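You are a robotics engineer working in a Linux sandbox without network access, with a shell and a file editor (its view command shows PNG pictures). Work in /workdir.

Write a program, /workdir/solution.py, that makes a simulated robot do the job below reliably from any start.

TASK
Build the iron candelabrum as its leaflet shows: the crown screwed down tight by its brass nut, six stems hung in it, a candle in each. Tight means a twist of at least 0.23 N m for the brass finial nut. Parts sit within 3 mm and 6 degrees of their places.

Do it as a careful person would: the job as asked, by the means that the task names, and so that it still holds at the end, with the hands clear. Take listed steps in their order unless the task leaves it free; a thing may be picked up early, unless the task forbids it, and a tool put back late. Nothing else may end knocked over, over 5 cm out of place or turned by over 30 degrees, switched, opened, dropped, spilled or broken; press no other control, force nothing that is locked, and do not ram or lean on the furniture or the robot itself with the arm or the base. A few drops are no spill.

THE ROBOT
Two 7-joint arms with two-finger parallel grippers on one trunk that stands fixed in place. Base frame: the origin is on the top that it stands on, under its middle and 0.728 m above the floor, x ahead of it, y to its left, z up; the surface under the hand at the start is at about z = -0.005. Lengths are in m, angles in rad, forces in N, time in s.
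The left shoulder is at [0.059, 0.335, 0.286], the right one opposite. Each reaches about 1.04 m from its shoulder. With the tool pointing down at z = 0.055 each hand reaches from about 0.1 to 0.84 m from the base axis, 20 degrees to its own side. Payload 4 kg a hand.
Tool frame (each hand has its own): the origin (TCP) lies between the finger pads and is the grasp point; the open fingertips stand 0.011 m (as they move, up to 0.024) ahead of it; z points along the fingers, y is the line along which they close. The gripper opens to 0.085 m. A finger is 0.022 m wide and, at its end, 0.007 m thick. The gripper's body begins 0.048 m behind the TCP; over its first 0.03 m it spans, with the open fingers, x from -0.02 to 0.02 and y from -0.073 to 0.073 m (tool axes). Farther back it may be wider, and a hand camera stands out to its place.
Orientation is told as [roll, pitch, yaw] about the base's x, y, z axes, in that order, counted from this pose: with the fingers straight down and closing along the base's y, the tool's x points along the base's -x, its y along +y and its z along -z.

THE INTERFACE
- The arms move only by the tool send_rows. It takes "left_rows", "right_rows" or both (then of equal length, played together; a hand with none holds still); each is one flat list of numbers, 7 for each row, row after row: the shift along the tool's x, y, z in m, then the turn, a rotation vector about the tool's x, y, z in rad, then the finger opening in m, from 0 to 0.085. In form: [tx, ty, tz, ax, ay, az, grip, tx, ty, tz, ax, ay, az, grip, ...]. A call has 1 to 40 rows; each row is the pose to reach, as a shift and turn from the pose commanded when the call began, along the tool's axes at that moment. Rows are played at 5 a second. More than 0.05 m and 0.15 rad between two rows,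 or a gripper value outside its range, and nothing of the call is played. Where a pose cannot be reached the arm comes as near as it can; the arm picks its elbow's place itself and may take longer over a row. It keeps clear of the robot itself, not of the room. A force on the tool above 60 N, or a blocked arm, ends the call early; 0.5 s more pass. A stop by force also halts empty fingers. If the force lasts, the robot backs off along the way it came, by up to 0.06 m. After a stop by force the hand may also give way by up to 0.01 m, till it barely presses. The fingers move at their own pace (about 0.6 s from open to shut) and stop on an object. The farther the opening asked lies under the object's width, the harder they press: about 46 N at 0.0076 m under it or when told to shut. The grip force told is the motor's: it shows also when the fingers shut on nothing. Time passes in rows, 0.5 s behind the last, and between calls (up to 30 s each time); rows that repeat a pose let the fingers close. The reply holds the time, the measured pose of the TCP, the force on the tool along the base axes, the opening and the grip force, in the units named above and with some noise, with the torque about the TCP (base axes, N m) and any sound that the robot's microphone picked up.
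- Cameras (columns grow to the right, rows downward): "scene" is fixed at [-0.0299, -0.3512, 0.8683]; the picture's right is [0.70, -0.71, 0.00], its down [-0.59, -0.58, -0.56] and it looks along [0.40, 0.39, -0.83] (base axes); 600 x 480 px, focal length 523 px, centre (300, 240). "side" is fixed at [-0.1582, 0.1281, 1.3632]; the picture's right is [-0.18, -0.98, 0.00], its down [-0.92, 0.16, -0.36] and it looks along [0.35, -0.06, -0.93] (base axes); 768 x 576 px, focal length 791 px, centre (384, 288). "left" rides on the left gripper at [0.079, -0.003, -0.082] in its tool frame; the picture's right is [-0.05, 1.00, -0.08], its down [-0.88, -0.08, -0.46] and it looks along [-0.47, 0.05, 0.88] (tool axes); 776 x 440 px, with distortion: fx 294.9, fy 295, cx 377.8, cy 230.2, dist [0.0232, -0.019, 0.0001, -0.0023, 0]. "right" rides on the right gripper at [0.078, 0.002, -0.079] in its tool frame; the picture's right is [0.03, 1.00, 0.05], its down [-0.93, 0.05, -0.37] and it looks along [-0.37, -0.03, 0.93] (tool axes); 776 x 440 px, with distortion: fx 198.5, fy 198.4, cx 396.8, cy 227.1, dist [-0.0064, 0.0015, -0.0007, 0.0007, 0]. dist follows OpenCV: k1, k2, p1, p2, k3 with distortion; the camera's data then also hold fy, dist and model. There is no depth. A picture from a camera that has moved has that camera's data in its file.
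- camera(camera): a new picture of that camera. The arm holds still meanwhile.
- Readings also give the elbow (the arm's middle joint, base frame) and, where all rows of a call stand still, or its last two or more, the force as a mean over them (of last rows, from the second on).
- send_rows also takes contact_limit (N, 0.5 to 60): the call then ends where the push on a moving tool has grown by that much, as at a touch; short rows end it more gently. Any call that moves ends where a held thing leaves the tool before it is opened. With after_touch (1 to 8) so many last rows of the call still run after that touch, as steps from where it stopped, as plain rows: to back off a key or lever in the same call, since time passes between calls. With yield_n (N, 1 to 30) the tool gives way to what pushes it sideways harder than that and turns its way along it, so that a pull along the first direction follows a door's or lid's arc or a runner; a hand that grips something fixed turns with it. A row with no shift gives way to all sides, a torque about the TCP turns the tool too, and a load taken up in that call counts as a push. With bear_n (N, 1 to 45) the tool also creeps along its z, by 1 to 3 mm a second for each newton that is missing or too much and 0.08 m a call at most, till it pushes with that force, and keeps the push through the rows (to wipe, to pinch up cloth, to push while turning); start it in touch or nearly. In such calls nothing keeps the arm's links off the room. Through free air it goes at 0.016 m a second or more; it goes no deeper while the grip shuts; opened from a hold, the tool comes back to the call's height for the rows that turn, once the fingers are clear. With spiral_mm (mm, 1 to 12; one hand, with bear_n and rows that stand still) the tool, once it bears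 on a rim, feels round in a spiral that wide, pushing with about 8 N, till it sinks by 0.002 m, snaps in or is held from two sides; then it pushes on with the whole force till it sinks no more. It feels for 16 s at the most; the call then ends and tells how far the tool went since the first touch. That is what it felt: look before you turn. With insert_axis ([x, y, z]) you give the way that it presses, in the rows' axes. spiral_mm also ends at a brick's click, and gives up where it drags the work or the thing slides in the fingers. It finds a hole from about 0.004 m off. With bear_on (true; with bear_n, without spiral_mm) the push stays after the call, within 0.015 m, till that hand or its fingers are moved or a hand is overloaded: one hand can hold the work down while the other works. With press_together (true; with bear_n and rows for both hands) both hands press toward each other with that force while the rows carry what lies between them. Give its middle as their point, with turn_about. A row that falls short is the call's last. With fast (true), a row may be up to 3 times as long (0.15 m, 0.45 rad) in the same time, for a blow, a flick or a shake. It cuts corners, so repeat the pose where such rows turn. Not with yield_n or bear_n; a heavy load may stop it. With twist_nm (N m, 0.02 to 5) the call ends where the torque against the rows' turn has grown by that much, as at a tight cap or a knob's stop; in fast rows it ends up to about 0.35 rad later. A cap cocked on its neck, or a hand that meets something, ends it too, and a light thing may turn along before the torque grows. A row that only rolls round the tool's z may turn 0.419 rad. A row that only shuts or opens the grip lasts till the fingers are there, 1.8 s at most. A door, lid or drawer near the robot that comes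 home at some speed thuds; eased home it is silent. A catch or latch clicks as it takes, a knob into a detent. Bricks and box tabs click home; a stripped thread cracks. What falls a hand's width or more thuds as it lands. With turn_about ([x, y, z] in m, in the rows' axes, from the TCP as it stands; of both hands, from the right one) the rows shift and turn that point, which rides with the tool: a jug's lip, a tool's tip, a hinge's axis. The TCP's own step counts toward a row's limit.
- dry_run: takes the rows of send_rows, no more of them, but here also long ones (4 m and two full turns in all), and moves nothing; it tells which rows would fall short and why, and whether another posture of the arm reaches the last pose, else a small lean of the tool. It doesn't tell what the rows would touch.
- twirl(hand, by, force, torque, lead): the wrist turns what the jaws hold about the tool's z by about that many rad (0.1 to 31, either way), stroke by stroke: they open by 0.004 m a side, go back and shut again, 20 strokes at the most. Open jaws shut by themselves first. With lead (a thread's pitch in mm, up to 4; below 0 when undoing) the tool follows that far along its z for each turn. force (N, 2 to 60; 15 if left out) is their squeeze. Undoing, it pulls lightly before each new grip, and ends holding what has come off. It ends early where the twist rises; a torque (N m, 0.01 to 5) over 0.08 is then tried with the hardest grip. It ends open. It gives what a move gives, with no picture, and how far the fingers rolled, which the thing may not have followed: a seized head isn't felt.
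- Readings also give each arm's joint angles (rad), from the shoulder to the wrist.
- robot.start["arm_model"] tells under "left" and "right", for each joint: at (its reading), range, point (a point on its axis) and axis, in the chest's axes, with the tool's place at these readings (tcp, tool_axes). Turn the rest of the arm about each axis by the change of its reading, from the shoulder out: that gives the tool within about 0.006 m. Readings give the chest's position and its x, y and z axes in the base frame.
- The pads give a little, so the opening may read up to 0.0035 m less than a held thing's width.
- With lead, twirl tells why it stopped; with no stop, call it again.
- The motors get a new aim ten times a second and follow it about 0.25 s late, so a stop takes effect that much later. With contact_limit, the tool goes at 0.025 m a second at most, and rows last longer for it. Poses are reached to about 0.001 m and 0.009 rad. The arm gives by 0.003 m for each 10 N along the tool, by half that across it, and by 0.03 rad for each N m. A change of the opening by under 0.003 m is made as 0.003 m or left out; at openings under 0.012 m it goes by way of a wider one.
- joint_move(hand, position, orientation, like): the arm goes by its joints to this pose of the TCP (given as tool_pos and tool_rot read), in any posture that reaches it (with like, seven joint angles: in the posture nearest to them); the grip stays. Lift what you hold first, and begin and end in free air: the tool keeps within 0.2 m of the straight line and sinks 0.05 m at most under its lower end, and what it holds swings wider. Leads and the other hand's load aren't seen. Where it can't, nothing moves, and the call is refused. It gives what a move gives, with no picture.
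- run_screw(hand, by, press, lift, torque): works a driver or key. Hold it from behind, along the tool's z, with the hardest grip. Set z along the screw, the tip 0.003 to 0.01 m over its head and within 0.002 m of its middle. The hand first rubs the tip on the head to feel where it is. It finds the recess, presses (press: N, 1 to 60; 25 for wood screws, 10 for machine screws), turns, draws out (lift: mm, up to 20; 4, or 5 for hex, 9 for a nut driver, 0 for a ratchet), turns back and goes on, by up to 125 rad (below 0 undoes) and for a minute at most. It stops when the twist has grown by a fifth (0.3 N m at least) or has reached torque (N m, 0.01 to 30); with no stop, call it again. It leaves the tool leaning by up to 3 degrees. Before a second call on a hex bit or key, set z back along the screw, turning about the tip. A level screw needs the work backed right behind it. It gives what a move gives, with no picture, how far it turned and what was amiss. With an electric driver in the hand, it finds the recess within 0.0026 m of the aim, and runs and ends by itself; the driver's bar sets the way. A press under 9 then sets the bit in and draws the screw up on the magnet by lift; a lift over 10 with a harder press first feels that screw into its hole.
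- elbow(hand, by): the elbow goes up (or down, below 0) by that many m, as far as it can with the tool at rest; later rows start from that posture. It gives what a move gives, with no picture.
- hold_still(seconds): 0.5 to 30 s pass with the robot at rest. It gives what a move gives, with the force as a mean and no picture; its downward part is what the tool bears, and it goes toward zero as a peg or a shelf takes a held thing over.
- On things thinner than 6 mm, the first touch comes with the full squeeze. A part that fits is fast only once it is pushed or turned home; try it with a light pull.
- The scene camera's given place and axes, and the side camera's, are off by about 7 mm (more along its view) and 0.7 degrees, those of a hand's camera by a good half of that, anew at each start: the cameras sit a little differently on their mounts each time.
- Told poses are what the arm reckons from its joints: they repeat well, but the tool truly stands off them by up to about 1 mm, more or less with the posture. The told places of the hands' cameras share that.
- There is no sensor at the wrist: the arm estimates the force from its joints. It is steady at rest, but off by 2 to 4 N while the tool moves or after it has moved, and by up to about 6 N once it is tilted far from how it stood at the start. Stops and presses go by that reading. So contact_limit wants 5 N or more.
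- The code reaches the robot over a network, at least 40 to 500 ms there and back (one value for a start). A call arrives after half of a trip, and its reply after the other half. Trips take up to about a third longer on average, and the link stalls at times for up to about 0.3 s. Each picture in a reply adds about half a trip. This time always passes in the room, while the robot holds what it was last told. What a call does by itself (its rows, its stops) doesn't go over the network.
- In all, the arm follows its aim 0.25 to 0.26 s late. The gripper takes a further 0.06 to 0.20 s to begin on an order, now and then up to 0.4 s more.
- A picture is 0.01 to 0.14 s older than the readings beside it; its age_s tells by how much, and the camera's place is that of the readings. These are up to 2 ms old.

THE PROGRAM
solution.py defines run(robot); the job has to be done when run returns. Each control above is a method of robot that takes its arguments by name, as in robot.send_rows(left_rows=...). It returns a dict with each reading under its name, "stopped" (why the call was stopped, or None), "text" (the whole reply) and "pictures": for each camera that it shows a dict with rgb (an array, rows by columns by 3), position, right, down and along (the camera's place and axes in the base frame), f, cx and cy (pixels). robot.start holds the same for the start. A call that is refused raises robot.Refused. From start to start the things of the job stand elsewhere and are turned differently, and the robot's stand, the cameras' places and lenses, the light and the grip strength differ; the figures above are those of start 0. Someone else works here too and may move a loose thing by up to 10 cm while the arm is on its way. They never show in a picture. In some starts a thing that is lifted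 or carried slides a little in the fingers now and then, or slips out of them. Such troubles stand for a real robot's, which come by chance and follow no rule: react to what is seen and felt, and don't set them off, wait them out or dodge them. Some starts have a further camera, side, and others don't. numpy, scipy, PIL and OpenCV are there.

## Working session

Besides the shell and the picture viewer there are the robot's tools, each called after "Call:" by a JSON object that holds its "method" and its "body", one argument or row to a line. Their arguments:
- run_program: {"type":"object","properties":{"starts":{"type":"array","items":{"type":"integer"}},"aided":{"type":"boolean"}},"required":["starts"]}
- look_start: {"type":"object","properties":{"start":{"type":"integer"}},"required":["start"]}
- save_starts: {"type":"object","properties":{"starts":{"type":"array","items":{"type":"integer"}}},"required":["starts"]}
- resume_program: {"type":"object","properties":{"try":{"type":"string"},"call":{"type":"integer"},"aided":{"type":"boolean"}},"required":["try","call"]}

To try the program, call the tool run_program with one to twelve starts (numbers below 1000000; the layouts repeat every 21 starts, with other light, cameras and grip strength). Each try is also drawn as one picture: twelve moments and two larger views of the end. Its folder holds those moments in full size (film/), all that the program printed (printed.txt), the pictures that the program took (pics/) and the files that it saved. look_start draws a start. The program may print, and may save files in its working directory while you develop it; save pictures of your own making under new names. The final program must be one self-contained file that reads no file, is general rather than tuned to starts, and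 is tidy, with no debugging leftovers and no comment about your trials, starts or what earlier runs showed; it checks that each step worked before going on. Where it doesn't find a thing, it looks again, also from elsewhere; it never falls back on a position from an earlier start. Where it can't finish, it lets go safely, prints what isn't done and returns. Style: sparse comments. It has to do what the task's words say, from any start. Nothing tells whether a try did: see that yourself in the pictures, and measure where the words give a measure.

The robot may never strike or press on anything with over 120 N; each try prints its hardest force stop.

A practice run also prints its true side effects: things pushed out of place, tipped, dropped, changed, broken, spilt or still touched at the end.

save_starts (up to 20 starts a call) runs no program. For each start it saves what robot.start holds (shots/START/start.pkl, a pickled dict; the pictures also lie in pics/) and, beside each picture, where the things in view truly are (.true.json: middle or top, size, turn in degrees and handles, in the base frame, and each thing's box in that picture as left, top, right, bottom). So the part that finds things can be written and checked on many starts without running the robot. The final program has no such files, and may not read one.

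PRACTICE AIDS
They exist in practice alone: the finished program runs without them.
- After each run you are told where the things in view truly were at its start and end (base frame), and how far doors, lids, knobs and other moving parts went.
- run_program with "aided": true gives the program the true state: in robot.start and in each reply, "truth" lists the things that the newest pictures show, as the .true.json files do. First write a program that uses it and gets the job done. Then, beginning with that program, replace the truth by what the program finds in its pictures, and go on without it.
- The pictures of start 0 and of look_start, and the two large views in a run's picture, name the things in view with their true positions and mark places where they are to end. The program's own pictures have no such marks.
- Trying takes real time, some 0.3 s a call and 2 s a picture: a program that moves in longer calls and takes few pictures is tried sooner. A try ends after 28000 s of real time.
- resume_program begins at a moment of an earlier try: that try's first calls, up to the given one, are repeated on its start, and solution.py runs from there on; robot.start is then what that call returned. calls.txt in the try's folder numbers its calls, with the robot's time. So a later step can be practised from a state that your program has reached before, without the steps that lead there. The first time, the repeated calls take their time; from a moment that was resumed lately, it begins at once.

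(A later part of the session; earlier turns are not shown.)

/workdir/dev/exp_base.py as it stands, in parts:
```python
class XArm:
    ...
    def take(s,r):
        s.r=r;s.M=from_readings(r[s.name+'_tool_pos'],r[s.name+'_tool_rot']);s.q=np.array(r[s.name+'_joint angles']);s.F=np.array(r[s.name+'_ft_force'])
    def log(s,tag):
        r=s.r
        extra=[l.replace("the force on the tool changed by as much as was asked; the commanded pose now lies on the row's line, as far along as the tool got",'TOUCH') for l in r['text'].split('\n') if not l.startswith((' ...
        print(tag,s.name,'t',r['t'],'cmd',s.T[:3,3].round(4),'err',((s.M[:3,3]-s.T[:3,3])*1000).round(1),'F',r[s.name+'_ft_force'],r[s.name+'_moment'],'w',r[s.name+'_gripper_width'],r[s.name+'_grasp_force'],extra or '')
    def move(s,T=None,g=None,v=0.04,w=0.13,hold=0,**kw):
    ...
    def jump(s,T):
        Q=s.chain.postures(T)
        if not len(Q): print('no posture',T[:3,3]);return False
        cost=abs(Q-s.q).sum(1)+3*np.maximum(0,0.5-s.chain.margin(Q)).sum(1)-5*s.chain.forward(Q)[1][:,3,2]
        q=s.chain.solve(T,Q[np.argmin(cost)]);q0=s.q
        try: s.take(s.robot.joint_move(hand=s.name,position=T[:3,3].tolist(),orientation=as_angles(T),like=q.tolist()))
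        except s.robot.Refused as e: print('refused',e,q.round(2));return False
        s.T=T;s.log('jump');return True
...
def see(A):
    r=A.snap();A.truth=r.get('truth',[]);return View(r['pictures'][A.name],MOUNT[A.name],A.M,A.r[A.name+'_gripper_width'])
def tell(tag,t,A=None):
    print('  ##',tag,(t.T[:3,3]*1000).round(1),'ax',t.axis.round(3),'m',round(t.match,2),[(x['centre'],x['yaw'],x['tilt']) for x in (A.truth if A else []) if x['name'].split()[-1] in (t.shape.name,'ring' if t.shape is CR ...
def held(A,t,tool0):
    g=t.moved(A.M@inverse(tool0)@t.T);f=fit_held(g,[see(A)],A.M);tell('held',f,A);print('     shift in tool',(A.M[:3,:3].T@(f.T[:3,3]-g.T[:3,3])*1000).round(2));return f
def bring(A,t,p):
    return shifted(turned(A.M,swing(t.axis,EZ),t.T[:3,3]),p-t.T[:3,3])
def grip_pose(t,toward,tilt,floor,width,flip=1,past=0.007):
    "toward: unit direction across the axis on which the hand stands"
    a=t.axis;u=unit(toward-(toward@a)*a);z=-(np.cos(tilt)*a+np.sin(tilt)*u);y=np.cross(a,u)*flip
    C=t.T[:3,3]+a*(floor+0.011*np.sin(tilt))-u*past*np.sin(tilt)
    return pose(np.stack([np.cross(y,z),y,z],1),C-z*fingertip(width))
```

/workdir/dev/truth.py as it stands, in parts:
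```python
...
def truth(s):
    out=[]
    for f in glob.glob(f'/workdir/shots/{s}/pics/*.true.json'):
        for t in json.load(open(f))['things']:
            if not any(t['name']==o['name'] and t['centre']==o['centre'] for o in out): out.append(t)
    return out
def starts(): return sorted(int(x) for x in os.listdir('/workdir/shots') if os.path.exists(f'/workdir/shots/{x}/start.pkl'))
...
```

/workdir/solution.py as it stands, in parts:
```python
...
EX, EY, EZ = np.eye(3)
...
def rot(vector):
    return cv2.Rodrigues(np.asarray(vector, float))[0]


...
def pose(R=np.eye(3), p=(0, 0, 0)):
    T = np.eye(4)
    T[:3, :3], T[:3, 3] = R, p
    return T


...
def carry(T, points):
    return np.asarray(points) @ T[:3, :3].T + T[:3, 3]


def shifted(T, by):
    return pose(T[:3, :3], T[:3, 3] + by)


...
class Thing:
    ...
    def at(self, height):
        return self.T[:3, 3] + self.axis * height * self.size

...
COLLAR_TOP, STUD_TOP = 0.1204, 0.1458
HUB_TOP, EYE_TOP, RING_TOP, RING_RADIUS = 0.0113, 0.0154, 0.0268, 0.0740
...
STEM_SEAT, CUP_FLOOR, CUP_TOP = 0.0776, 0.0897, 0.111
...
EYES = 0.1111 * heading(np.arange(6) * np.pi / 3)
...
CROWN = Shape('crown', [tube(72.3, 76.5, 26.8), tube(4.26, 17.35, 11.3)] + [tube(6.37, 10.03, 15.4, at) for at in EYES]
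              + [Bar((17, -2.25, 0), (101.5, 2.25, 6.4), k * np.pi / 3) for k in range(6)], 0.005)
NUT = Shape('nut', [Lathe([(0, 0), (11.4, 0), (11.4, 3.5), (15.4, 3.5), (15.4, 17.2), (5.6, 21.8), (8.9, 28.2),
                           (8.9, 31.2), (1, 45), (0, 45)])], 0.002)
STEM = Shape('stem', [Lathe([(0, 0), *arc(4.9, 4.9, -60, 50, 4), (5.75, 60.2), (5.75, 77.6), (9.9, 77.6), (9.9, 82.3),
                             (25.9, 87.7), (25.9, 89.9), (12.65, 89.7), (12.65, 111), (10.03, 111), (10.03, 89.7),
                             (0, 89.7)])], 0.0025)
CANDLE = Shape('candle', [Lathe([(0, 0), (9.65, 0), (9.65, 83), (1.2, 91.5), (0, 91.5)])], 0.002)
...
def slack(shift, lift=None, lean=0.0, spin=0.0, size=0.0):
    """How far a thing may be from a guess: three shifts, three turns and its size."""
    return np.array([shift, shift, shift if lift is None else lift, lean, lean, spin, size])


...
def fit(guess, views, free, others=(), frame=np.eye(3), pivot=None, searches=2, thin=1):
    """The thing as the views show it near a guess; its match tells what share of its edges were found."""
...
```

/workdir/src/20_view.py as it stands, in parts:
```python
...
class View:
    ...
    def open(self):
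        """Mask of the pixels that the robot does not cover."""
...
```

View /workdir/runs/010_start0/film.png

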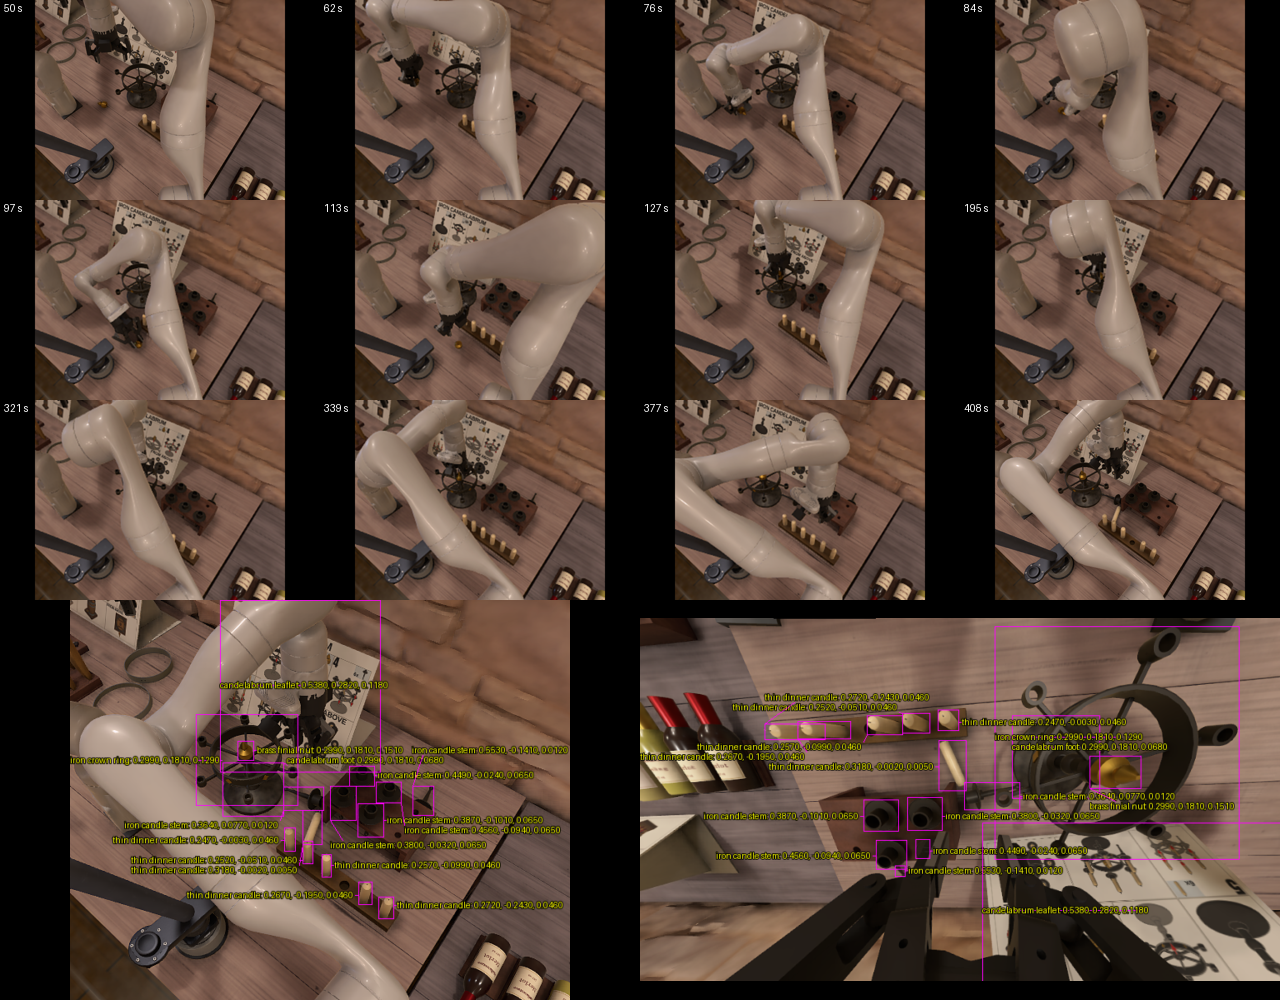

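```bash
cd /workdir && sed -n '66,78p' runs/010_start0/calls.txt; head -3 runs/010_start0/calls.txt; cat > dev/e5.py <<'EOF'
def run(robot):
    L=XArm(robot,'left');R=XArm(robot,'right');pi=np.pi;tz=-0.0048;f=np.array([.3456,.1243,tz])
    import time,os
    nut=Thing(NUT,pose(p=f+EZ*.132),1);cr=Thing(CROWN,pose(rot(EZ*np.radians(-7.8)),f+EZ*COLLAR_TOP),1)
    def state():
        v=see(R);tell('nut',fit(nut,[v],slack(.001,.004)),R);print('##',time.ctime(),[(x['name'][-5:],x['yaw']) for x in R.truth if x['name'][-4:] in('foot','ring')],R.q)
    state();R.g=.045
    # own strokes
    R.move(R.T@pose(rot(EZ*-2.8)),w=.4);print(R.q);R.move(R.T@pose(rot(EZ*-2.8)),w=.4);state()
    R.move(g=.026,hold=2)
    R.move(R.T@pose(rot(EZ*2.8),EZ*.00055),w=.4,twist_nm=.15);R.move(R.T@pose(rot(EZ*2.8),EZ*.00055),w=.4,twist_nm=.15);state()
    R.move(g=.045,hold=1)
    R.move(R.T@pose(rot(EZ*-2.8)),w=1.2,fast=True) if 0 else R.move(R.T@pose(rot(EZ*-2.8)),w=.44,fast=True)
    for k in range(2):
        R.take(robot.twirl(hand='right',by=12,force=20,lead=1.25,torque=0.35));R.T=R.M;R.g=R.r['right_gripper_width'];R.log('twirl');print(R.r['stopped'],[k for k in R.r if not k.startswith(('left','right'))]);state()
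    R.move(g=0,hold=4)
    for k in range(4):
        R.move(R.T@pose(rot(EZ*0.01)),w=.01,hold=2)
    state()
    R.move(g=.045,hold=3);R.move(g=0,hold=4)
    R.move(R.T@pose(rot(EZ*0.2)),w=.01,twist_nm=0.35);state()
    R.move(g=.05,hold=2);R.move(shifted(R.T,EZ*.08))
    S=Thing(STEM,pose(p=[.3935,-.1704,tz+.0144]),1)
    G=grip_pose(S,EX,0,.093,.025,-1)
    R.jump(shifted(G,EZ*.15));R.move(shifted(G,EZ*.03),hold=1);S=tell('stem',fit(S,[see(R)],slack(.002,.0005,.02)),R);print(R.q)
    G=grip_pose(S,EX,0,.093,.025,-1);R.move(G,v=.015,hold=1);M0=R.M;R.move(g=0.0,hold=3);R.move(shifted(G,EZ*.16),v=.02,hold=1);S=held(R,S,M0);M0=R.M
    eye=carry(cr.T,EYES[5]+EZ*EYE_TOP)
    R.move(bring(R,S,eye+EZ*.03),hold=1);S=held(R,S,M0);M0=R.M;cr=tell('crown',fit(cr,[see(R)],slack(.002,.0005,0,.1),[S]),R);eye=carry(cr.T,EYES[5]+EZ*EYE_TOP)
    R.move(bring(R,S,eye+EZ*.003),v=.01);R.move(shifted(R.T,-EZ*.085),v=.005,contact_limit=6);S=held(R,S,M0)
    R.move(g=.04,hold=2);R.move(shifted(R.T,EZ*.04),v=.015,hold=1);S=tell('stem',fit(S,[see(R)],slack(.001,.001,.03),[cr]),R);R.move(shifted(R.T,EZ*.08))
    C=Thing(CANDLE,pose(p=[.2614,-.1478,.001]),1)
    G=grip_pose(C,EX,0,.062,.019,-1)
    R.move(shifted(G,EZ*.17));R.move(shifted(G,EZ*.04),hold=1);C=tell('candle',fit(C,[see(R)],slack(.002,.0003,.01)),R)
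    G=grip_pose(C,EX,0,.062,.019,-1);R.move(G,v=.015,hold=1);M0=R.M;R.move(g=0.015,hold=3);R.move(shifted(G,EZ*.03),v=.005);R.move(shifted(G,EZ*.2),v=.02,hold=1);C=held(R,C,M0);M0=R.M
    R.move(bring(R,C,S.at(CUP_TOP+.03)),hold=1);C=held(R,C,M0);M0=R.M;S=tell('stem',fit(S,[see(R)],slack(.001,.0003,.01),[cr,C]),R)
    R.move(bring(R,C,S.at(CUP_TOP+.004)),v=.01,hold=1);C=held(R,C,M0);M0=R.M
    R.move(shifted(R.T,-EZ*.03),v=.002,contact_limit=6);C=held(R,C,M0);M0=R.M
    R.move(hold=8,bear_n=6);C=held(R,C,M0);M0=R.M;R.move(shifted(R.T,EZ*.004),v=.001,hold=3);C=held(R,C,M0);M0=R.M;tell("stem",S,R);R.move(hold=12,bear_n=6);C=held(R,C,M0);M0=R.M
    R.move(g=.035,hold=2);R.move(shifted(R.T,EZ*.06),v=.015,hold=1);tell('candle',fit(C,[see(R)],slack(.001,.003,.03),[S]),R);print(' '*4000)
EOF
cat src/{00,10,15,20,30,35,40}*.py dev/exp_base.py dev/e5.py > solution.py
```

```text
66 144.9 s send_rows
67 145.1 s camera
68 195.1 s twirl
69 195.2 s camera
70 255.3 s twirl
71 255.4 s camera
72 321.5 s twirl
73 321.6 s camera
74 323.6 s send_rows
75 325.1 s send_rows
76 326.7 s send_rows
77 328.4 s send_rows
78 330.1 s send_rows
1 2.9 s joint_move
2 4.6 s send_rows
3 7.3 s send_rows
```

Call:
{"method": "resume_program", "body": {
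  "try": "010_start0",
  "call": 72,
  "aided": true
}}

```text
start 0: the program ran to its end; ended at 440 s after 67 calls; force stops 0; side effects: none; picture: runs/011_start0/film.png
truly, at the start (base frame, m): candelabrum foot middle [0.346, 0.125, 0.068], turned 40.0 degrees; iron crown ring middle [0.246, 0.43, 0.008], turned -88.0 degrees; iron candle stem middle [0.38, -0.032, 0.065], turned -84.0 degrees; thin dinner candle middle [0.247, -0.003, 0.046], turned -84.0 degrees; iron candle stem middle [0.387, -0.101, 0.065], turned -84.0 degrees; thin dinner candle middle [0.252, -0.051, 0.046], turned -84.0 degrees; iron candle stem middle [0.394, -0.17, 0.065], turned -84.0 degrees; thin dinner candle middle [0.257, -0.099, 0.046], turned -84.0 degrees; iron candle stem middle [0.449, -0.024, 0.065], turned -84.0 degrees; thin dinner candle middle [0.262, -0.147, 0.046], turned -84.0 degrees; iron candle stem middle [0.456, -0.094, 0.065], turned -84.0 degrees; thin dinner candle middle [0.267, -0.195, 0.046], turned -84.0 degrees; iron candle stem middle [0.553, -0.141, 0.012], turned 133.0 degrees; thin dinner candle middle [0.272, -0.243, 0.046], turned -84.0 degrees; brass finial nut middle [0.18, 0.217, 0.01], turned 121.0 degrees; candelabrum leaflet middle [0.538, 0.282, 0.118], turned -80.0 degrees
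truly, at the end (base frame, m): candelabrum foot middle [0.346, 0.125, 0.068], turned 40.0 degrees; iron crown ring middle [0.346, 0.125, 0.129], turned -8.0 degrees; iron candle stem middle [0.38, -0.032, 0.065], turned -84.0 degrees; thin dinner candle middle [0.247, -0.003, 0.046], turned -84.0 degrees; iron candle stem middle [0.387, -0.101, 0.065], turned -84.0 degrees; thin dinner candle middle [0.252, -0.051, 0.046], turned -84.0 degrees; iron candle stem middle [0.389, 0.023, 0.109], turned -84.0 degrees; thin dinner candle middle [0.257, -0.099, 0.046], turned -84.0 degrees; iron candle stem middle [0.449, -0.024, 0.065], turned -84.0 degrees; thin dinner candle middle [0.388, 0.022, 0.188], turned -84.0 degrees; iron candle stem middle [0.456, -0.094, 0.065], turned -84.0 degrees; thin dinner candle middle [0.267, -0.195, 0.046], turned -84.0 degrees; iron candle stem middle [0.553, -0.141, 0.012], turned 133.0 degrees; thin dinner candle middle [0.272, -0.243, 0.046], turned -84.0 degrees; brass finial nut middle [0.346, 0.125, 0.149], turned 34.0 degrees; candelabrum leaflet middle [0.538, 0.282, 0.118], turned -80.0 degrees
```

```bash
cd /workdir && cut -c1-420 runs/011_start0/printed.txt | grep -v '^\s*$'
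```

```text
  ## nut [345.7 124.2 128.7] ax [0. 0. 1.] m 0.62 [([0.346, 0.125, 0.151], 57.0, 0)]
## Tue Jan  5 10:37:23 2027 [(' foot', 40.0), (' ring', -8.0)] [ 1.375  0.742  0.658  1.388 -0.445  1.185 -3.047]
move right t 324.6 cmd [0.346  0.1247 0.159 ] err [ 1.2 -0.1  0.1] F [-0.4, -1.4, -0.5] [0.22, -0.09, -0.01] w 0.0456 0.0 
[ 0.464  1.047 -1.288  1.34   0.993  1.475 -1.269]
move right t 328.1 cmd [0.346  0.1247 0.159 ] err [ 0.  -0.4 -0.2] F [0.4, -2.5, -1.1] [0.3, 0.06, 0.1] w 0.0456 0.0 
  ## nut [345.8 124.1 128.5] ax [0. 0. 1.] m 0.59 [([0.346, 0.125, 0.151], 57.0, 0)]
## Tue Jan  5 10:37:28 2027 [(' foot', 40.0), (' ring', -8.0)] [ 0.45   1.281 -1.672  1.346  1.306  1.756  1.389]
move right t 330.0 cmd [0.346  0.1247 0.159 ] err [-0.1  0.  -0.1] F [0.2, -2.9, -1.1] [0.35, 0.04, 0.08] w 0.0307 22.8 
move right t 332.8 cmd [0.346  0.1247 0.1585] err [-0.2 -0.1 -0.4] F [0.1, -4.1, -0.4] [0.47, 0.11, 0.1] w 0.0307 21.8 
move right t 335.9 cmd [0.346  0.1247 0.1579] err [-0.   0.4  0.1] F [-1.0, -2.2, -1.2] [0.23, 0.15, 0.07] w 0.0304 22.0 
  ## nut [345.7 124.3 128. ] ax [0. 0. 1.] m 0.59 [([0.346, 0.125, 0.15], 95.0, 0)]
## Tue Jan  5 10:37:42 2027 [(' foot', 40.0), (' ring', -8.0)] [ 1.644  1.147  1.566  1.403 -1.138  1.646 -2.609]
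move right t 337.4 cmd [0.346  0.1247 0.1579] err [ 0.6 -0.2 -0. ] F [-0.5, -1.6, -0.8] [0.14, 0.01, 0.01] w 0.0453 0.1 
move right t 340.1 cmd [0.346  0.1247 0.1579] err [ 0.2 -0.2 -0.1] F [1.0, -2.5, -1.0] [0.35, 0.21, 0.06] w 0.0453 0.0 
twirl right t 354.3 cmd [0.3457 0.1246 0.1582] err [0. 0. 0.] F [0.5, -1.0, -2.0] [0.15, 0.19, -0.06] w 0.0456 0.1 ['fingers rolled: 0.716', 'strokes: 2', 'stopped: the twist at the wrist rose to the torque asked for']
the twist at the wrist rose to the torque asked for ['stopped', 'text', 't', 'chest position', 'chest axes', 'fingers rolled', 'strokes', 'truth', 'pictures']
  ## nut [345.9 124.3 127.3] ax [0. 0. 1.] m 0.68 [([0.346, 0.125, 0.149], 36.0, 0)]
## Tue Jan  5 10:38:02 2027 [(' foot', 40.0), (' ring', -8.0)] [ 0.773  0.73  -0.438  1.358  0.325  1.148 -0.833]
twirl right t 366.4 cmd [0.3457 0.1245 0.1581] err [0. 0. 0.] F [0.4, -0.5, -0.8] [0.11, -0.04, 0.07] w 0.0456 0.0 ['fingers rolled: 0.017', 'strokes: 2', 'stopped: the twist at the wrist rose to the torque asked for']
the twist at the wrist rose to the torque asked for ['stopped', 'text', 't', 'chest position', 'chest axes', 'fingers rolled', 'strokes', 'truth', 'pictures']
  ## nut [345.9 124.4 127.5] ax [0. 0. 1.] m 0.67 [([0.346, 0.125, 0.149], 35.0, 0)]
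## Tue Jan  5 10:38:17 2027 [(' foot', 40.0), (' ring', -8.0)] [ 0.777  0.726 -0.426  1.358  0.309  1.145 -0.85 ]
move right t 368.6 cmd [0.3457 0.1245 0.1581] err [0.  0.  0.1] F [0.9, 0.1, -0.8] [0.19, 0.17, 0.39] w 0.0304 45.7 
move right t 369.8 cmd [0.3457 0.1245 0.1581] err [0.  0.  0.1] F [-0.3, -0.4, 0.7] [-0.39, -0.25, -0.12] w 0.0304 45.9 
move right t 371.3 cmd [0.3457 0.1245 0.1581] err [ 0.  -0.1  0.1] F [0.4, -1.6, -0.7] [0.47, -0.06, 0.06] w 0.0304 45.5 
move right t 372.6 cmd [0.3457 0.1245 0.1581] err [0.  0.  0.1] F [0.8, -2.3, 0.1] [0.67, 0.29, 0.24] w 0.0304 45.1 
move right t 374.1 cmd [0.3457 0.1245 0.1581] err [ 0.  -0.1  0.1] F [0.9, -0.7, -1.0] [0.58, 0.11, 0.22] w 0.0304 45.6 
  ## nut [345.9 124.6 127.6] ax [0. 0. 1.] m 0.66 [([0.346, 0.125, 0.149], 34.0, 0)]
## Tue Jan  5 10:38:28 2027 [(' foot', 40.0), (' ring', -8.0)] [ 0.778  0.723 -0.419  1.363  0.302  1.14  -0.876]
move right t 376.3 cmd [0.3457 0.1245 0.1581] err [ 0.  -0.1  0. ] F [1.2, 0.3, -0.9] [0.02, 0.08, 0.06] w 0.0456 0.0 
move right t 378.2 cmd [0.3457 0.1245 0.1581] err [ 0.  -0.1  0. ] F [0.5, -0.5, 0.3] [0.05, -0.15, -0.29] w 0.0304 45.5 
move right t 379.7 cmd [0.3457 0.1245 0.1581] err [ 0.  -0.1  0. ] F [0.0, 0.0, 1.2] [-0.53, -0.05, -0.17] w 0.0304 45.8 ['stopped in row 4 (right hand): the torque grew by the amount asked; the commanded pose is now the measured one']
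  ## nut [345.9 124.3 127.6] ax [0. 0. 1.] m 0.64 [([0.346, 0.125, 0.149], 34.0, 0)]
## Tue Jan  5 10:38:35 2027 [(' foot', 40.0), (' ring', -8.0)] [ 0.78   0.721 -0.414  1.365  0.297  1.134 -0.892]
move right t 381.6 cmd [0.3457 0.1244 0.1581] err [0. 0. 0.] F [0.1, -0.4, -0.9] [0.02, 0.02, 0.18] w 0.0505 0.1 
move right t 383.5 cmd [0.3457 0.1244 0.2381] err [ 0.6 -0.5 -0.6] F [0.5, -1.5, 0.0] [0.26, 0.11, 0.11] w 0.0505 0.1 
jump right t 386.4 cmd [ 0.3935 -0.1704  0.2767] err [-0.2  0.2  0.1] F [0.4, -0.7, -2.2] [0.16, 0.14, -0.04] w 0.0505 0.0 
move right t 387.9 cmd [ 0.3935 -0.1704  0.1567] err [ 0.   0.3 -0.4] F [1.1, -0.7, -0.9] [0.01, 0.23, 0.15] w 0.0505 0.1 
  ## stem [ 392.7 -168.8    9.7] ax [ 0.011 -0.011  1.   ] m 0.57 [([0.394, -0.17, 0.065], -84.0, 0)]
[ 0.426  0.344 -0.024  1.984  0.014  0.813 -0.461]
move right t 389.5 cmd [ 0.3939 -0.1701  0.1267] err [ 0.1  0.8 -0.3] F [0.5, -1.1, 0.0] [0.14, 0.13, 0.11] w 0.0505 0.0 
move right t 391.3 cmd [ 0.3939 -0.1701  0.1267] err [-0.   0.7  0.2] F [1.9, -0.8, -0.1] [0.13, 0.19, 0.14] w 0.0251 45.6 
move right t 394.0 cmd [ 0.3939 -0.1701  0.2867] err [ 0.5  0.8 -0.2] F [0.3, 0.3, -2.3] [-0.04, 0.08, -0.09] w 0.0251 46.2 
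  ## held [ 393.7 -169.   169.9] ax [ 0.007 -0.004  1.   ] m 0.6 [([0.395, -0.169, 0.225], -84.0, 0)]
     shift in tool [ 0.58  0.3  -0.12]
move right t 396.9 cmd [0.3875 0.0215 0.2776] err [ 0.  -0.5 -0.5] F [0.4, -1.2, -2.7] [0.13, 0.19, 0.1] w 0.0251 45.3 
  ## held [387.5  20.6 160.5] ax [-0.002  0.005  1.   ] m 0.62 [([0.388, 0.021, 0.216], -84.0, 1)]
     shift in tool [-0.56  0.1  -0.03]
  ## crown [345.1 125.2 115.6] ax [0. 0. 1.] m 0.7 [([0.346, 0.125, 0.129], -8.0, 0)]
move right t 398.8 cmd [0.3869 0.0219 0.2506] err [-0.1 -0.1 -0.1] F [-0.1, -0.7, -2.2] [0.05, 0.05, 0.1] w 0.0251 45.9 
move right t 403.3 cmd [0.3869 0.0219 0.1656] err [0.7 0.5 4.4] F [-0.1, -3.1, -0.5] [0.38, 0.04, 0.12] w 0.0251 46.0 ['stopped in row 18 (right hand): TOUCH']
  ## held [387.4  22.7  53.5] ax [ 0.003 -0.001  1.   ] m 0.61 [([0.388, 0.023, 0.109], -84.0, 0)]
     shift in tool [ 0.44  0.11 -0.05]
move right t 405.0 cmd [0.3876 0.0224 0.17  ] err [-0.7 -0.8  0.1] F [-0.1, -2.2, -1.5] [0.26, 0.01, 0.19] w 0.0403 0.1 
move right t 406.5 cmd [0.3876 0.0224 0.21  ] err [-0.6 -0.9 -0.2] F [0.4, -1.9, -1.8] [0.29, 0.08, 0.0] w 0.0403 0.0 
  ## stem [386.4  22.5  54. ] ax [ 0.008 -0.003  1.   ] m 0.63 [([0.388, 0.023, 0.109], -84.0, 0)]
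move right t 408.1 cmd [0.3876 0.0224 0.29  ] err [-1.  -0.5  0.5] F [2.4, -1.2, -0.5] [0.09, 0.39, -0.12] w 0.0403 0.0 
move right t 410.1 cmd [ 0.2614 -0.1478  0.2574] err [-1.3 -1.   0.2] F [0.1, -1.3, -0.3] [0.02, 0.03, 0.14] w 0.0403 0.1 
move right t 411.8 cmd [ 0.2614 -0.1478  0.1274] err [-0.8 -1.1 -0.3] F [-0.9, -1.7, 1.6] [0.23, -0.22, 0.0] w 0.0403 0.0 
  ## candle [ 261.4 -147.5    1. ] ax [ 0.001 -0.003  1.   ] m 0.5 [([0.262, -0.147, 0.046], -84.0, 0)]
move right t 413.5 cmd [ 0.2615 -0.1478  0.0874] err [-0.5 -1.6 -0.4] F [1.5, -1.0, -1.3] [0.03, 0.27, 0.09] w 0.0403 0.0 
move right t 415.4 cmd [ 0.2615 -0.1478  0.0874] err [-0.5 -1.5 -0.2] F [1.5, -1.0, -1.0] [0.02, 0.26, 0.09] w 0.0192 16.9 
move right t 417.2 cmd [ 0.2615 -0.1478  0.1174] err [ 0.1 -1.3 -0.2] F [1.1, -1.3, -2.4] [0.04, 0.11, -0.01] w 0.0192 17.0 
move right t 419.9 cmd [ 0.2615 -0.1478  0.2874] err [-1.3 -0.3  0.3] F [0.1, -1.6, -1.6] [0.23, -0.06, -0.05] w 0.0192 16.8 
  ## held [ 258.4 -147.6  201. ] ax [0.014 0.011 1.   ] m 0.48 [([0.261, -0.147, 0.247], -84.0, 1)]
     shift in tool [-2.26  1.65  0.67]
move right t 422.2 cmd [0.3882 0.0207 0.2817] err [-1.  -0.1 -0.2] F [-1.5, -2.1, -2.2] [0.32, -0.18, -0.03] w 0.0192 17.0 
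  ## held [387.9  22.  195.8] ax [ 0.    -0.004  1.   ] m 0.54 [([0.389, 0.022, 0.241], -84.0, 2)]
     shift in tool [ 1.04 -0.21 -0.97]
  ## stem [386.5  22.4  54. ] ax [ 0.008 -0.003  1.   ] m 0.44 [([0.388, 0.023, 0.109], -84.0, 0)]
move right t 424.2 cmd [0.3867 0.021  0.2547] err [-1.4 -0.9  0.4] F [0.8, -2.3, -1.6] [0.21, 0.2, 0.17] w 0.0192 16.9 
  ## held [386.7  21.4 170. ] ax [ 0.002 -0.005  1.   ] m 0.59 [([0.387, 0.021, 0.214], -84.0, 2)]
     shift in tool [ 0.34 -0.5  -0.64]
move right t 427.3 cmd [0.3867 0.021  0.2247] err [-0.9 -0.7 12.4] F [0.2, -1.0, -1.5] [0.05, 0.24, 0.1] w 0.0192 17.3 ['stopped in row 11 (right hand): TOUCH']
  ## held [384.7  21.5 154. ] ax [ 0.048 -0.004  0.999] m 0.53 [([0.388, 0.021, 0.197], -84.0, 2)]
     shift in tool [-2.4  -0.08 -2.04]
move right t 430.1 cmd [0.3858 0.0203 0.2371] err [ 0.   0.3 -8. ] F [-0.4, -0.8, 5.3] [0.08, 0.2, 0.05] w 0.0192 16.7 
  ## held [385.4  21.8 147.2] ax [ 0.064 -0.005  0.998] m 0.49 [([0.388, 0.022, 0.188], -84.0, 2)]
     shift in tool [ 0.72  0.22 -1.21]
move right t 432.6 cmd [0.3858 0.0206 0.2331] err [ 0.1 -0.2 -3.2] F [-0.1, 0.0, -1.2] [0.02, 0.15, 0.01] w 0.0192 17.2 
  ## held [387.8  21.3 148.1] ax [ 0.034 -0.005  0.999] m 0.41 [([0.388, 0.021, 0.189], -84.0, 2)]
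     shift in tool [ 2.14  0.23 -0.01]
  ## stem [386.5  22.4  54. ] ax [ 0.008 -0.003  1.   ] m 0.44 [([0.389, 0.022, 0.109], -84.0, 0)]
move right t 436.2 cmd [0.3858 0.0206 0.2331] err [ 0.1  0.1 -4. ] F [-0.9, -2.0, 5.5] [0.15, 0.18, 0.05] w 0.0192 17.4 
  ## held [385.6  22.  148.4] ax [ 0.075 -0.009  0.997] m 0.52 [([0.388, 0.022, 0.188], -84.0, 2)]
     shift in tool [-2.21 -0.32 -1.16]
move right t 438.3 cmd [0.3859 0.0207 0.2291] err [ 0.  -0.1 -0.1] F [0.2, -1.1, 0.6] [0.24, 0.07, 0.06] w 0.0353 0.0 
move right t 440.2 cmd [0.3859 0.0207 0.2891] err [ 0.5 -0.8 -3.9] F [-0.4, -0.1, -1.1] [-0.07, -0.02, -0.03] w 0.0353 0.1 
  ## candle [386.1  22.3 148.3] ax [ 0.048 -0.015  0.999] m 0.64 [([0.388, 0.022, 0.188], -84.0, 2)]
```

```bash
cd /workdir && cat dev/truth.py dev/load.py dev/mont.py dev/show.py dev/t3.py && python3 - <<'EOF'
import sys,pickle;sys.path.insert(0,'dev')
from truth import *
import numpy as np
for s in starts():
    t=truth(s);st=pickle.load(open(f'shots/{s}/start.pkl','rb'))
    t=list(t.values()) if isinstance(t,dict) else t
    lf=[x for x in t if 'leaflet' in x['name']]
    print(s,np.round(st['left_tool_pos'],2),np.round(st['right_tool_pos'],2),[(x['centre'],x['yaw']) for x in lf],[round(st['pictures'][k]['f']) for k in('left','right')])
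EOF
```

```text
import json,glob,os,pickle
def truth(s):
    out=[]
    for f in glob.glob(f'/workdir/shots/{s}/pics/*.true.json'):
        for t in json.load(open(f))['things']:
            if not any(t['name']==o['name'] and t['centre']==o['centre'] for o in out): out.append(t)
    return out
def starts(): return sorted(int(x) for x in os.listdir('/workdir/shots') if os.path.exists(f'/workdir/shots/{x}/start.pkl'))
if __name__=='__main__':
  for s in starts():
    T=truth(s)
    print('==',s)
    for n in ['candelabrum foot','iron crown ring','brass finial nut','candelabrum leaflet']:
        for t in T:
            if t['name']==n: print('  ',n[-8:],t['centre'],t['size'],t['yaw'],t['tilt'],t['foot_top_z'])
    for n in ['iron candle stem','thin dinner candle']:
        L=[t for t in T if t['name']==n]
        print('  ',n[-6:],L[0]['size'],L[0]['foot_top_z'],L[0]['yaw'],[(t['centre'][:2])+([t['tilt'],t['yaw']] if t['tilt'] else []) for t in L])
    o=[t['name'] for t in T if t['name'] not in ['candelabrum foot','iron crown ring','brass finial nut','candelabrum leaflet','iron candle stem','thin dinner candle']]
    if o: print(o)
import sys,json,glob,os,pickle,time
import numpy as np,cv2
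np.set_printoptions(precision=4,suppress=True,linewidth=200)
sys.path.insert(0,'/workdir/dev')
from mont import mont
for _f in sorted(glob.glob('/workdir/src/*.py')): exec(compile(open(_f).read(),_f,'exec'))
def loadpic(f):
    d=json.load(open(f[:-4]+'.json'));d['rgb']=cv2.imread(f)[:,:,::-1];return d
def loadrun(run,start,mounts=None,skip0=True):
    st=pickle.load(open(f'/workdir/shots/{start}/start.pkl','rb'))
    mounts=mounts or {k:Mount() for k in ('left','right','scene','side')};V={}
    rel={h:inverse(View(st['pictures'][h],Mount()).told)@from_readings(st[h+'_tool_pos'],st[h+'_tool_rot']) for h in ('left','right')}
    for f in sorted(glob.glob(f'/workdir/runs/{run:03d}_*/pics/*.png')):
        k,h=os.path.basename(f)[:-4].split('_')
        if skip0 and int(k)==0: continue
        v=View(loadpic(f),mounts[h]);v.name=h
        if h in rel: v.tool=v.told@rel[h]
        V[int(k)]=v
    return V,mounts
import sys,cv2,numpy as np
def mont(files,out,cols=3,scale=1.0,labels=None):
    ims=[cv2.imread(f) if isinstance(f,str) else f for f in files]
    ims=[cv2.resize(i,None,fx=scale,fy=scale,interpolation=cv2.INTER_AREA if scale<1 else cv2.INTER_CUBIC) for i in ims]
    h=max(i.shape[0] for i in ims);w=max(i.shape[1] for i in ims)
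    rows=(len(ims)+cols-1)//cols
    M=np.zeros((rows*h,cols*w,3),np.uint8)
    for k,i in enumerate(ims):
        y,x=k//cols*h,k%cols*w
        M[y:y+i.shape[0],x:x+i.shape[1]]=i
        lab=labels[k] if labels else (files[k].replace('/workdir/','').replace('pics/','') if isinstance(files[k],str) else str(k))
        cv2.putText(M,lab,(x+3,y+14),cv2.FONT_HERSHEY_SIMPLEX,0.5,(0,255,0),1)
    cv2.imwrite(out,M)
if __name__=='__main__':
    mont(sys.argv[4:],sys.argv[1],int(sys.argv[2]),float(sys.argv[3]))
import sys,glob,cv2,numpy as np
from mont import mont
run=int(sys.argv[1]);cols=int(sys.argv[2]);sc=float(sys.argv[3])
F=sorted(glob.glob(f'/workdir/runs/{run:03d}_*/pics/*.png'),key=lambda f:int(f.split('/')[-1].split('_')[0]))
F=[f for f in F if '/000_' not in f]
if len(sys.argv)>4: F=eval('F['+sys.argv[4]+']') if ':' in sys.argv[4] else [F[int(i)] for i in sys.argv[4].split(',')]
ims=[(255*(cv2.imread(f)/255.)**.65).astype(np.uint8) for f in F]
if len(sys.argv)>5:
    x0,x1,y0,y1=map(int,sys.argv[5].split(','));ims=[i[y0:y1,x0:x1] for i in ims]
mont(ims,'/workdir/v/a.png',cols,sc,[f.split('/')[-1][:-4] for f in F])
from load import *
V,M=loadrun(4,0);V[99].opening=0.0195
for k in (94,96,98,100): del V[k]
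keys=list(V);views=[V[k] for k in keys]
sift=cv2.SIFT_create(2500,contrastThreshold=0.01)
F=[]
for v in views:
    g=cv2.cvtColor(v.rgb,cv2.COLOR_RGB2GRAY);g=(255*np.sqrt(g/255.)).astype(np.uint8)
    kp,d=sift.detectAndCompute(g,cv2.erode(v.open,np.ones((41,41),np.uint8)))
    px=np.array([k.pt for k in kp])-0.25;sz=np.array([k.size for k in kp]);ok=sz<9
    F.append((v.local_rays(px)[ok],np.sqrt(d/d.sum(1,keepdims=True))[ok]))
print([len(f[0]) for f in F])
I,J,U,W=[],[],[],[]
for i,j in itertools.combinations(range(len(views)),2):
    a,b=views[i],views[j]
    S=F[i][1]@F[j][1].T
    o=np.argsort(-S,1)[:,:2];r=np.arange(len(S));d=np.sqrt(2-2*S[r[:,None],o].clip(0,1))
    ok=(d[:,0]<0.75*d[:,1])&(S.argmax(0)[o[:,0]]==r)
    u,w=F[i][0][ok],F[j][0][o[ok,0]]
    uu,ww=u@a.T[:3,:3].T,w@b.T[:3,:3].T
    s,t=meet(a.eye,uu,b.eye,ww);gap=norm(a.eye+s[:,None]*uu-b.eye-t[:,None]*ww)
    ok=(s>0.08)&(t>0.08)&(s<1.2)&(gap<0.012+0.015*s)&((a.eye+s[:,None]*uu)[:,2]>-0.06)
    if ok.sum()>5: I+=[i]*ok.sum();J+=[j]*ok.sum();U.append(u[ok]);W.append(w[ok])
I,J,U,W=np.array(I),np.array(J),np.vstack(U),np.vstack(W);print(len(I),np.bincount(np.r_[I,J]))
told=np.array([v.told for v in views]);hand=np.array([v.name=='right' for v in views]).astype(int)
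def res(x,own,geo=False):
    fix=x[:12].reshape(2,6)[hand]
    if own: fix=fix+x[18:].reshape(-1,6)
    R=told[:,:3,:3]@Rotation.from_rotvec(fix[:,3:]).as_matrix();e=told[:,:3,3]+np.einsum('nij,nj->ni',told[:,:3,:3],fix[:,:3])
    k=x[12:18].reshape(2,3)[hand]
    def ad(u,k): return unit(np.c_[u[:,:2]*(1+k[:,:1])+k[:,1:]*u[:,2:],u[:,2]])
    u=np.einsum('nij,nj->ni',R[I],ad(U,k[I]));w=np.einsum('nij,nj->ni',R[J],ad(W,k[J]))
    b=e[J]-e[I];r=np.sum(b*np.cross(u,w),1)/np.sqrt(norm(np.cross(b,u))**2+norm(np.cross(b,w))**2)
    if geo:
        s,t=meet(e[I],u,e[J],w);return r,e[I]+s[:,None]*u,norm(np.cross(u,w))
    r=r/0.001;r=np.sign(r)*np.sqrt(np.log1p((r/SC)**2))*SC
    return np.r_[r,x[:12]/np.tile([.004]*3+[.007]*3,2),x[12:18]/KP,(x[18:].reshape(-1,6)/([.0005]*3+[.001]*3)).ravel()]
for KP in (0.01,1e-6):
  x=np.zeros(18)
  for SC,own in ((10,0),(3,0),(1,0),(1,1)):
    if own: x=np.r_[x,np.zeros(6*len(views))]
    o=optimize.least_squares(res,x,args=(own,),x_scale=0.001,max_nfev=25);x=o.x
    r,P,par=res(x,own,True);ok=(abs(r)<0.001)&(par>0.25)&(abs(P[:,2]+.005)<0.005)
    print(SC,own,round(o.cost),np.median(abs(r)).round(5),(x[:18]*1000).round(1),np.percentile(P[ok,2]*1000,[25,50,75]).round(2),ok.sum())
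print((x[18:].reshape(-1,6)*1000).std(0))
pickle.dump((x[:12].reshape(2,6),dict(zip(keys,x[18:].reshape(-1,6)))),open('/workdir/dev/cal4.pkl','wb'))
M['left'].fix=x[:6];M['right'].fix=x[6:12]
ims=[]
for k in (42,99,74,83):
    v=V[k];v.refresh();im=(255*(v.rgb[:,:,::-1]/255.)**0.6).astype(np.uint8).copy()
    cv2.drawContours(im,cv2.findContours(v.open,cv2.RETR_LIST,cv2.CHAIN_APPROX_NONE)[0],-1,(0,255,0));ims.append(im)
mont(ims,'/workdir/v/a.png',2)
0 [0.42 0.18 0.37] [ 0.4  -0.22  0.38] [([0.538, 0.282, 0.118], -80.0)] [295, 198]
2 [ 0.46 -0.04  0.37] [ 0.35 -0.52  0.36] [([0.494, -0.08, 0.114], -86.0)] [216, 224]
3 [0.54 0.03 0.28] [ 0.38 -0.39  0.31] [([0.556, 0.119, 0.118], -94.0)] [316, 237]
4 [ 0.38 -0.    0.35] [ 0.21 -0.78  0.31] [] [234, 191]
5 [0.54 0.06 0.32] [ 0.44 -0.38  0.32] [([0.579, 0.184, 0.138], -93.0)] [227, 232]
6 [0.42 0.18 0.35] [ 0.52 -0.25  0.27] [([0.615, 0.27, 0.114], -83.0)] [226, 239]
7 [ 0.45 -0.08  0.3 ] [ 0.43 -0.62  0.28] [] [198, 232]
8 [0.46 0.01 0.38] [ 0.39 -0.43  0.29] [] [348, 262]
10 [0.54 0.03 0.3 ] [ 0.34 -0.31  0.27] [([0.606, 0.045, 0.14], -134.0)] [186, 213]
11 [0.44 0.13 0.3 ] [ 0.33 -0.18  0.38] [([0.65, 0.229, 0.133], -100.0)] [204, 306]
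12 [ 0.45 -0.08  0.37] [ 0.41 -0.48  0.34] [([0.544, 0.019, 0.122], -81.0)] [251, 252]
13 [0.46 0.06 0.38] [ 0.45 -0.31  0.34] [([0.544, 0.182, 0.118], -86.0)] [214, 271]
14 [ 0.46 -0.03  0.37] [ 0.4  -0.48  0.35] [] [223, 224]
15 [0.45 0.08 0.35] [ 0.44 -0.42  0.35] [([0.491, 0.24, 0.115], -82.0)] [308, 275]
16 [0.43 0.16 0.34] [ 0.51 -0.29  0.28] [([0.621, 0.088, 0.133], -89.0)] [202, 240]
17 [0.54 0.03 0.28] [ 0.45 -0.4   0.36] [([0.663, 0.129, 0.117], -93.0)] [216, 248]
18 [ 0.46 -0.05  0.37] [ 0.42 -0.48  0.29] [([0.596, -0.056, 0.131], -87.0)] [344, 248]
19 [0.46 0.03 0.37] [ 0.48 -0.46  0.33] [] [256, 205]
20 [ 0.54 -0.01  0.32] [ 0.49 -0.46  0.35] [] [242, 203]
21 [0.54 0.01 0.28] [ 0.53 -0.43  0.3 ] [([0.616, 0.168, 0.14], -85.0)] [214, 220]
22 [ 0.46 -0.06  0.38] [ 0.37 -0.5   0.35] [([0.548, -0.14, 0.139], -88.0)] [262, 224]
23 [ 0.54 -0.09  0.29] [ 0.38 -0.51  0.36] [([0.494, -0.08, 0.114], -86.0)] [234, 290]
24 [0.46 0.03 0.37] [ 0.47 -0.42  0.31] [([0.556, 0.119, 0.118], -94.0)] [294, 213]
25 [0.36 0.1  0.35] [ 0.42 -0.19  0.33] [([0.65, 0.276, 0.124], -84.0)] [240, 211]
26 [0.46 0.05 0.38] [ 0.45 -0.3   0.33] [([0.579, 0.184, 0.138], -93.0)] [276, 220]
30 [0.45 0.1  0.29] [ 0.46 -0.3   0.35] [([0.639, 0.117, 0.125], -97.0)] [270, 220]
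43 [ 0.46 -0.03  0.37] [ 0.43 -0.48  0.26] [([0.535, -0.143, 0.132], -88.0)] [228, 210]
51 [ 0.54 -0.02  0.3 ] [ 0.44 -0.45  0.27] [([0.535, 0.089, 0.12], -95.0)] [292, 275]
```

```bash
cd /workdir && python3 dev/mont.py v/a.png 4 0.66 $(for s in 10 4 7 2 22 15 12 17 6 8 14 19; do echo shots/$s/pics/000_scene.png; done)
```

```text
(no output)
```

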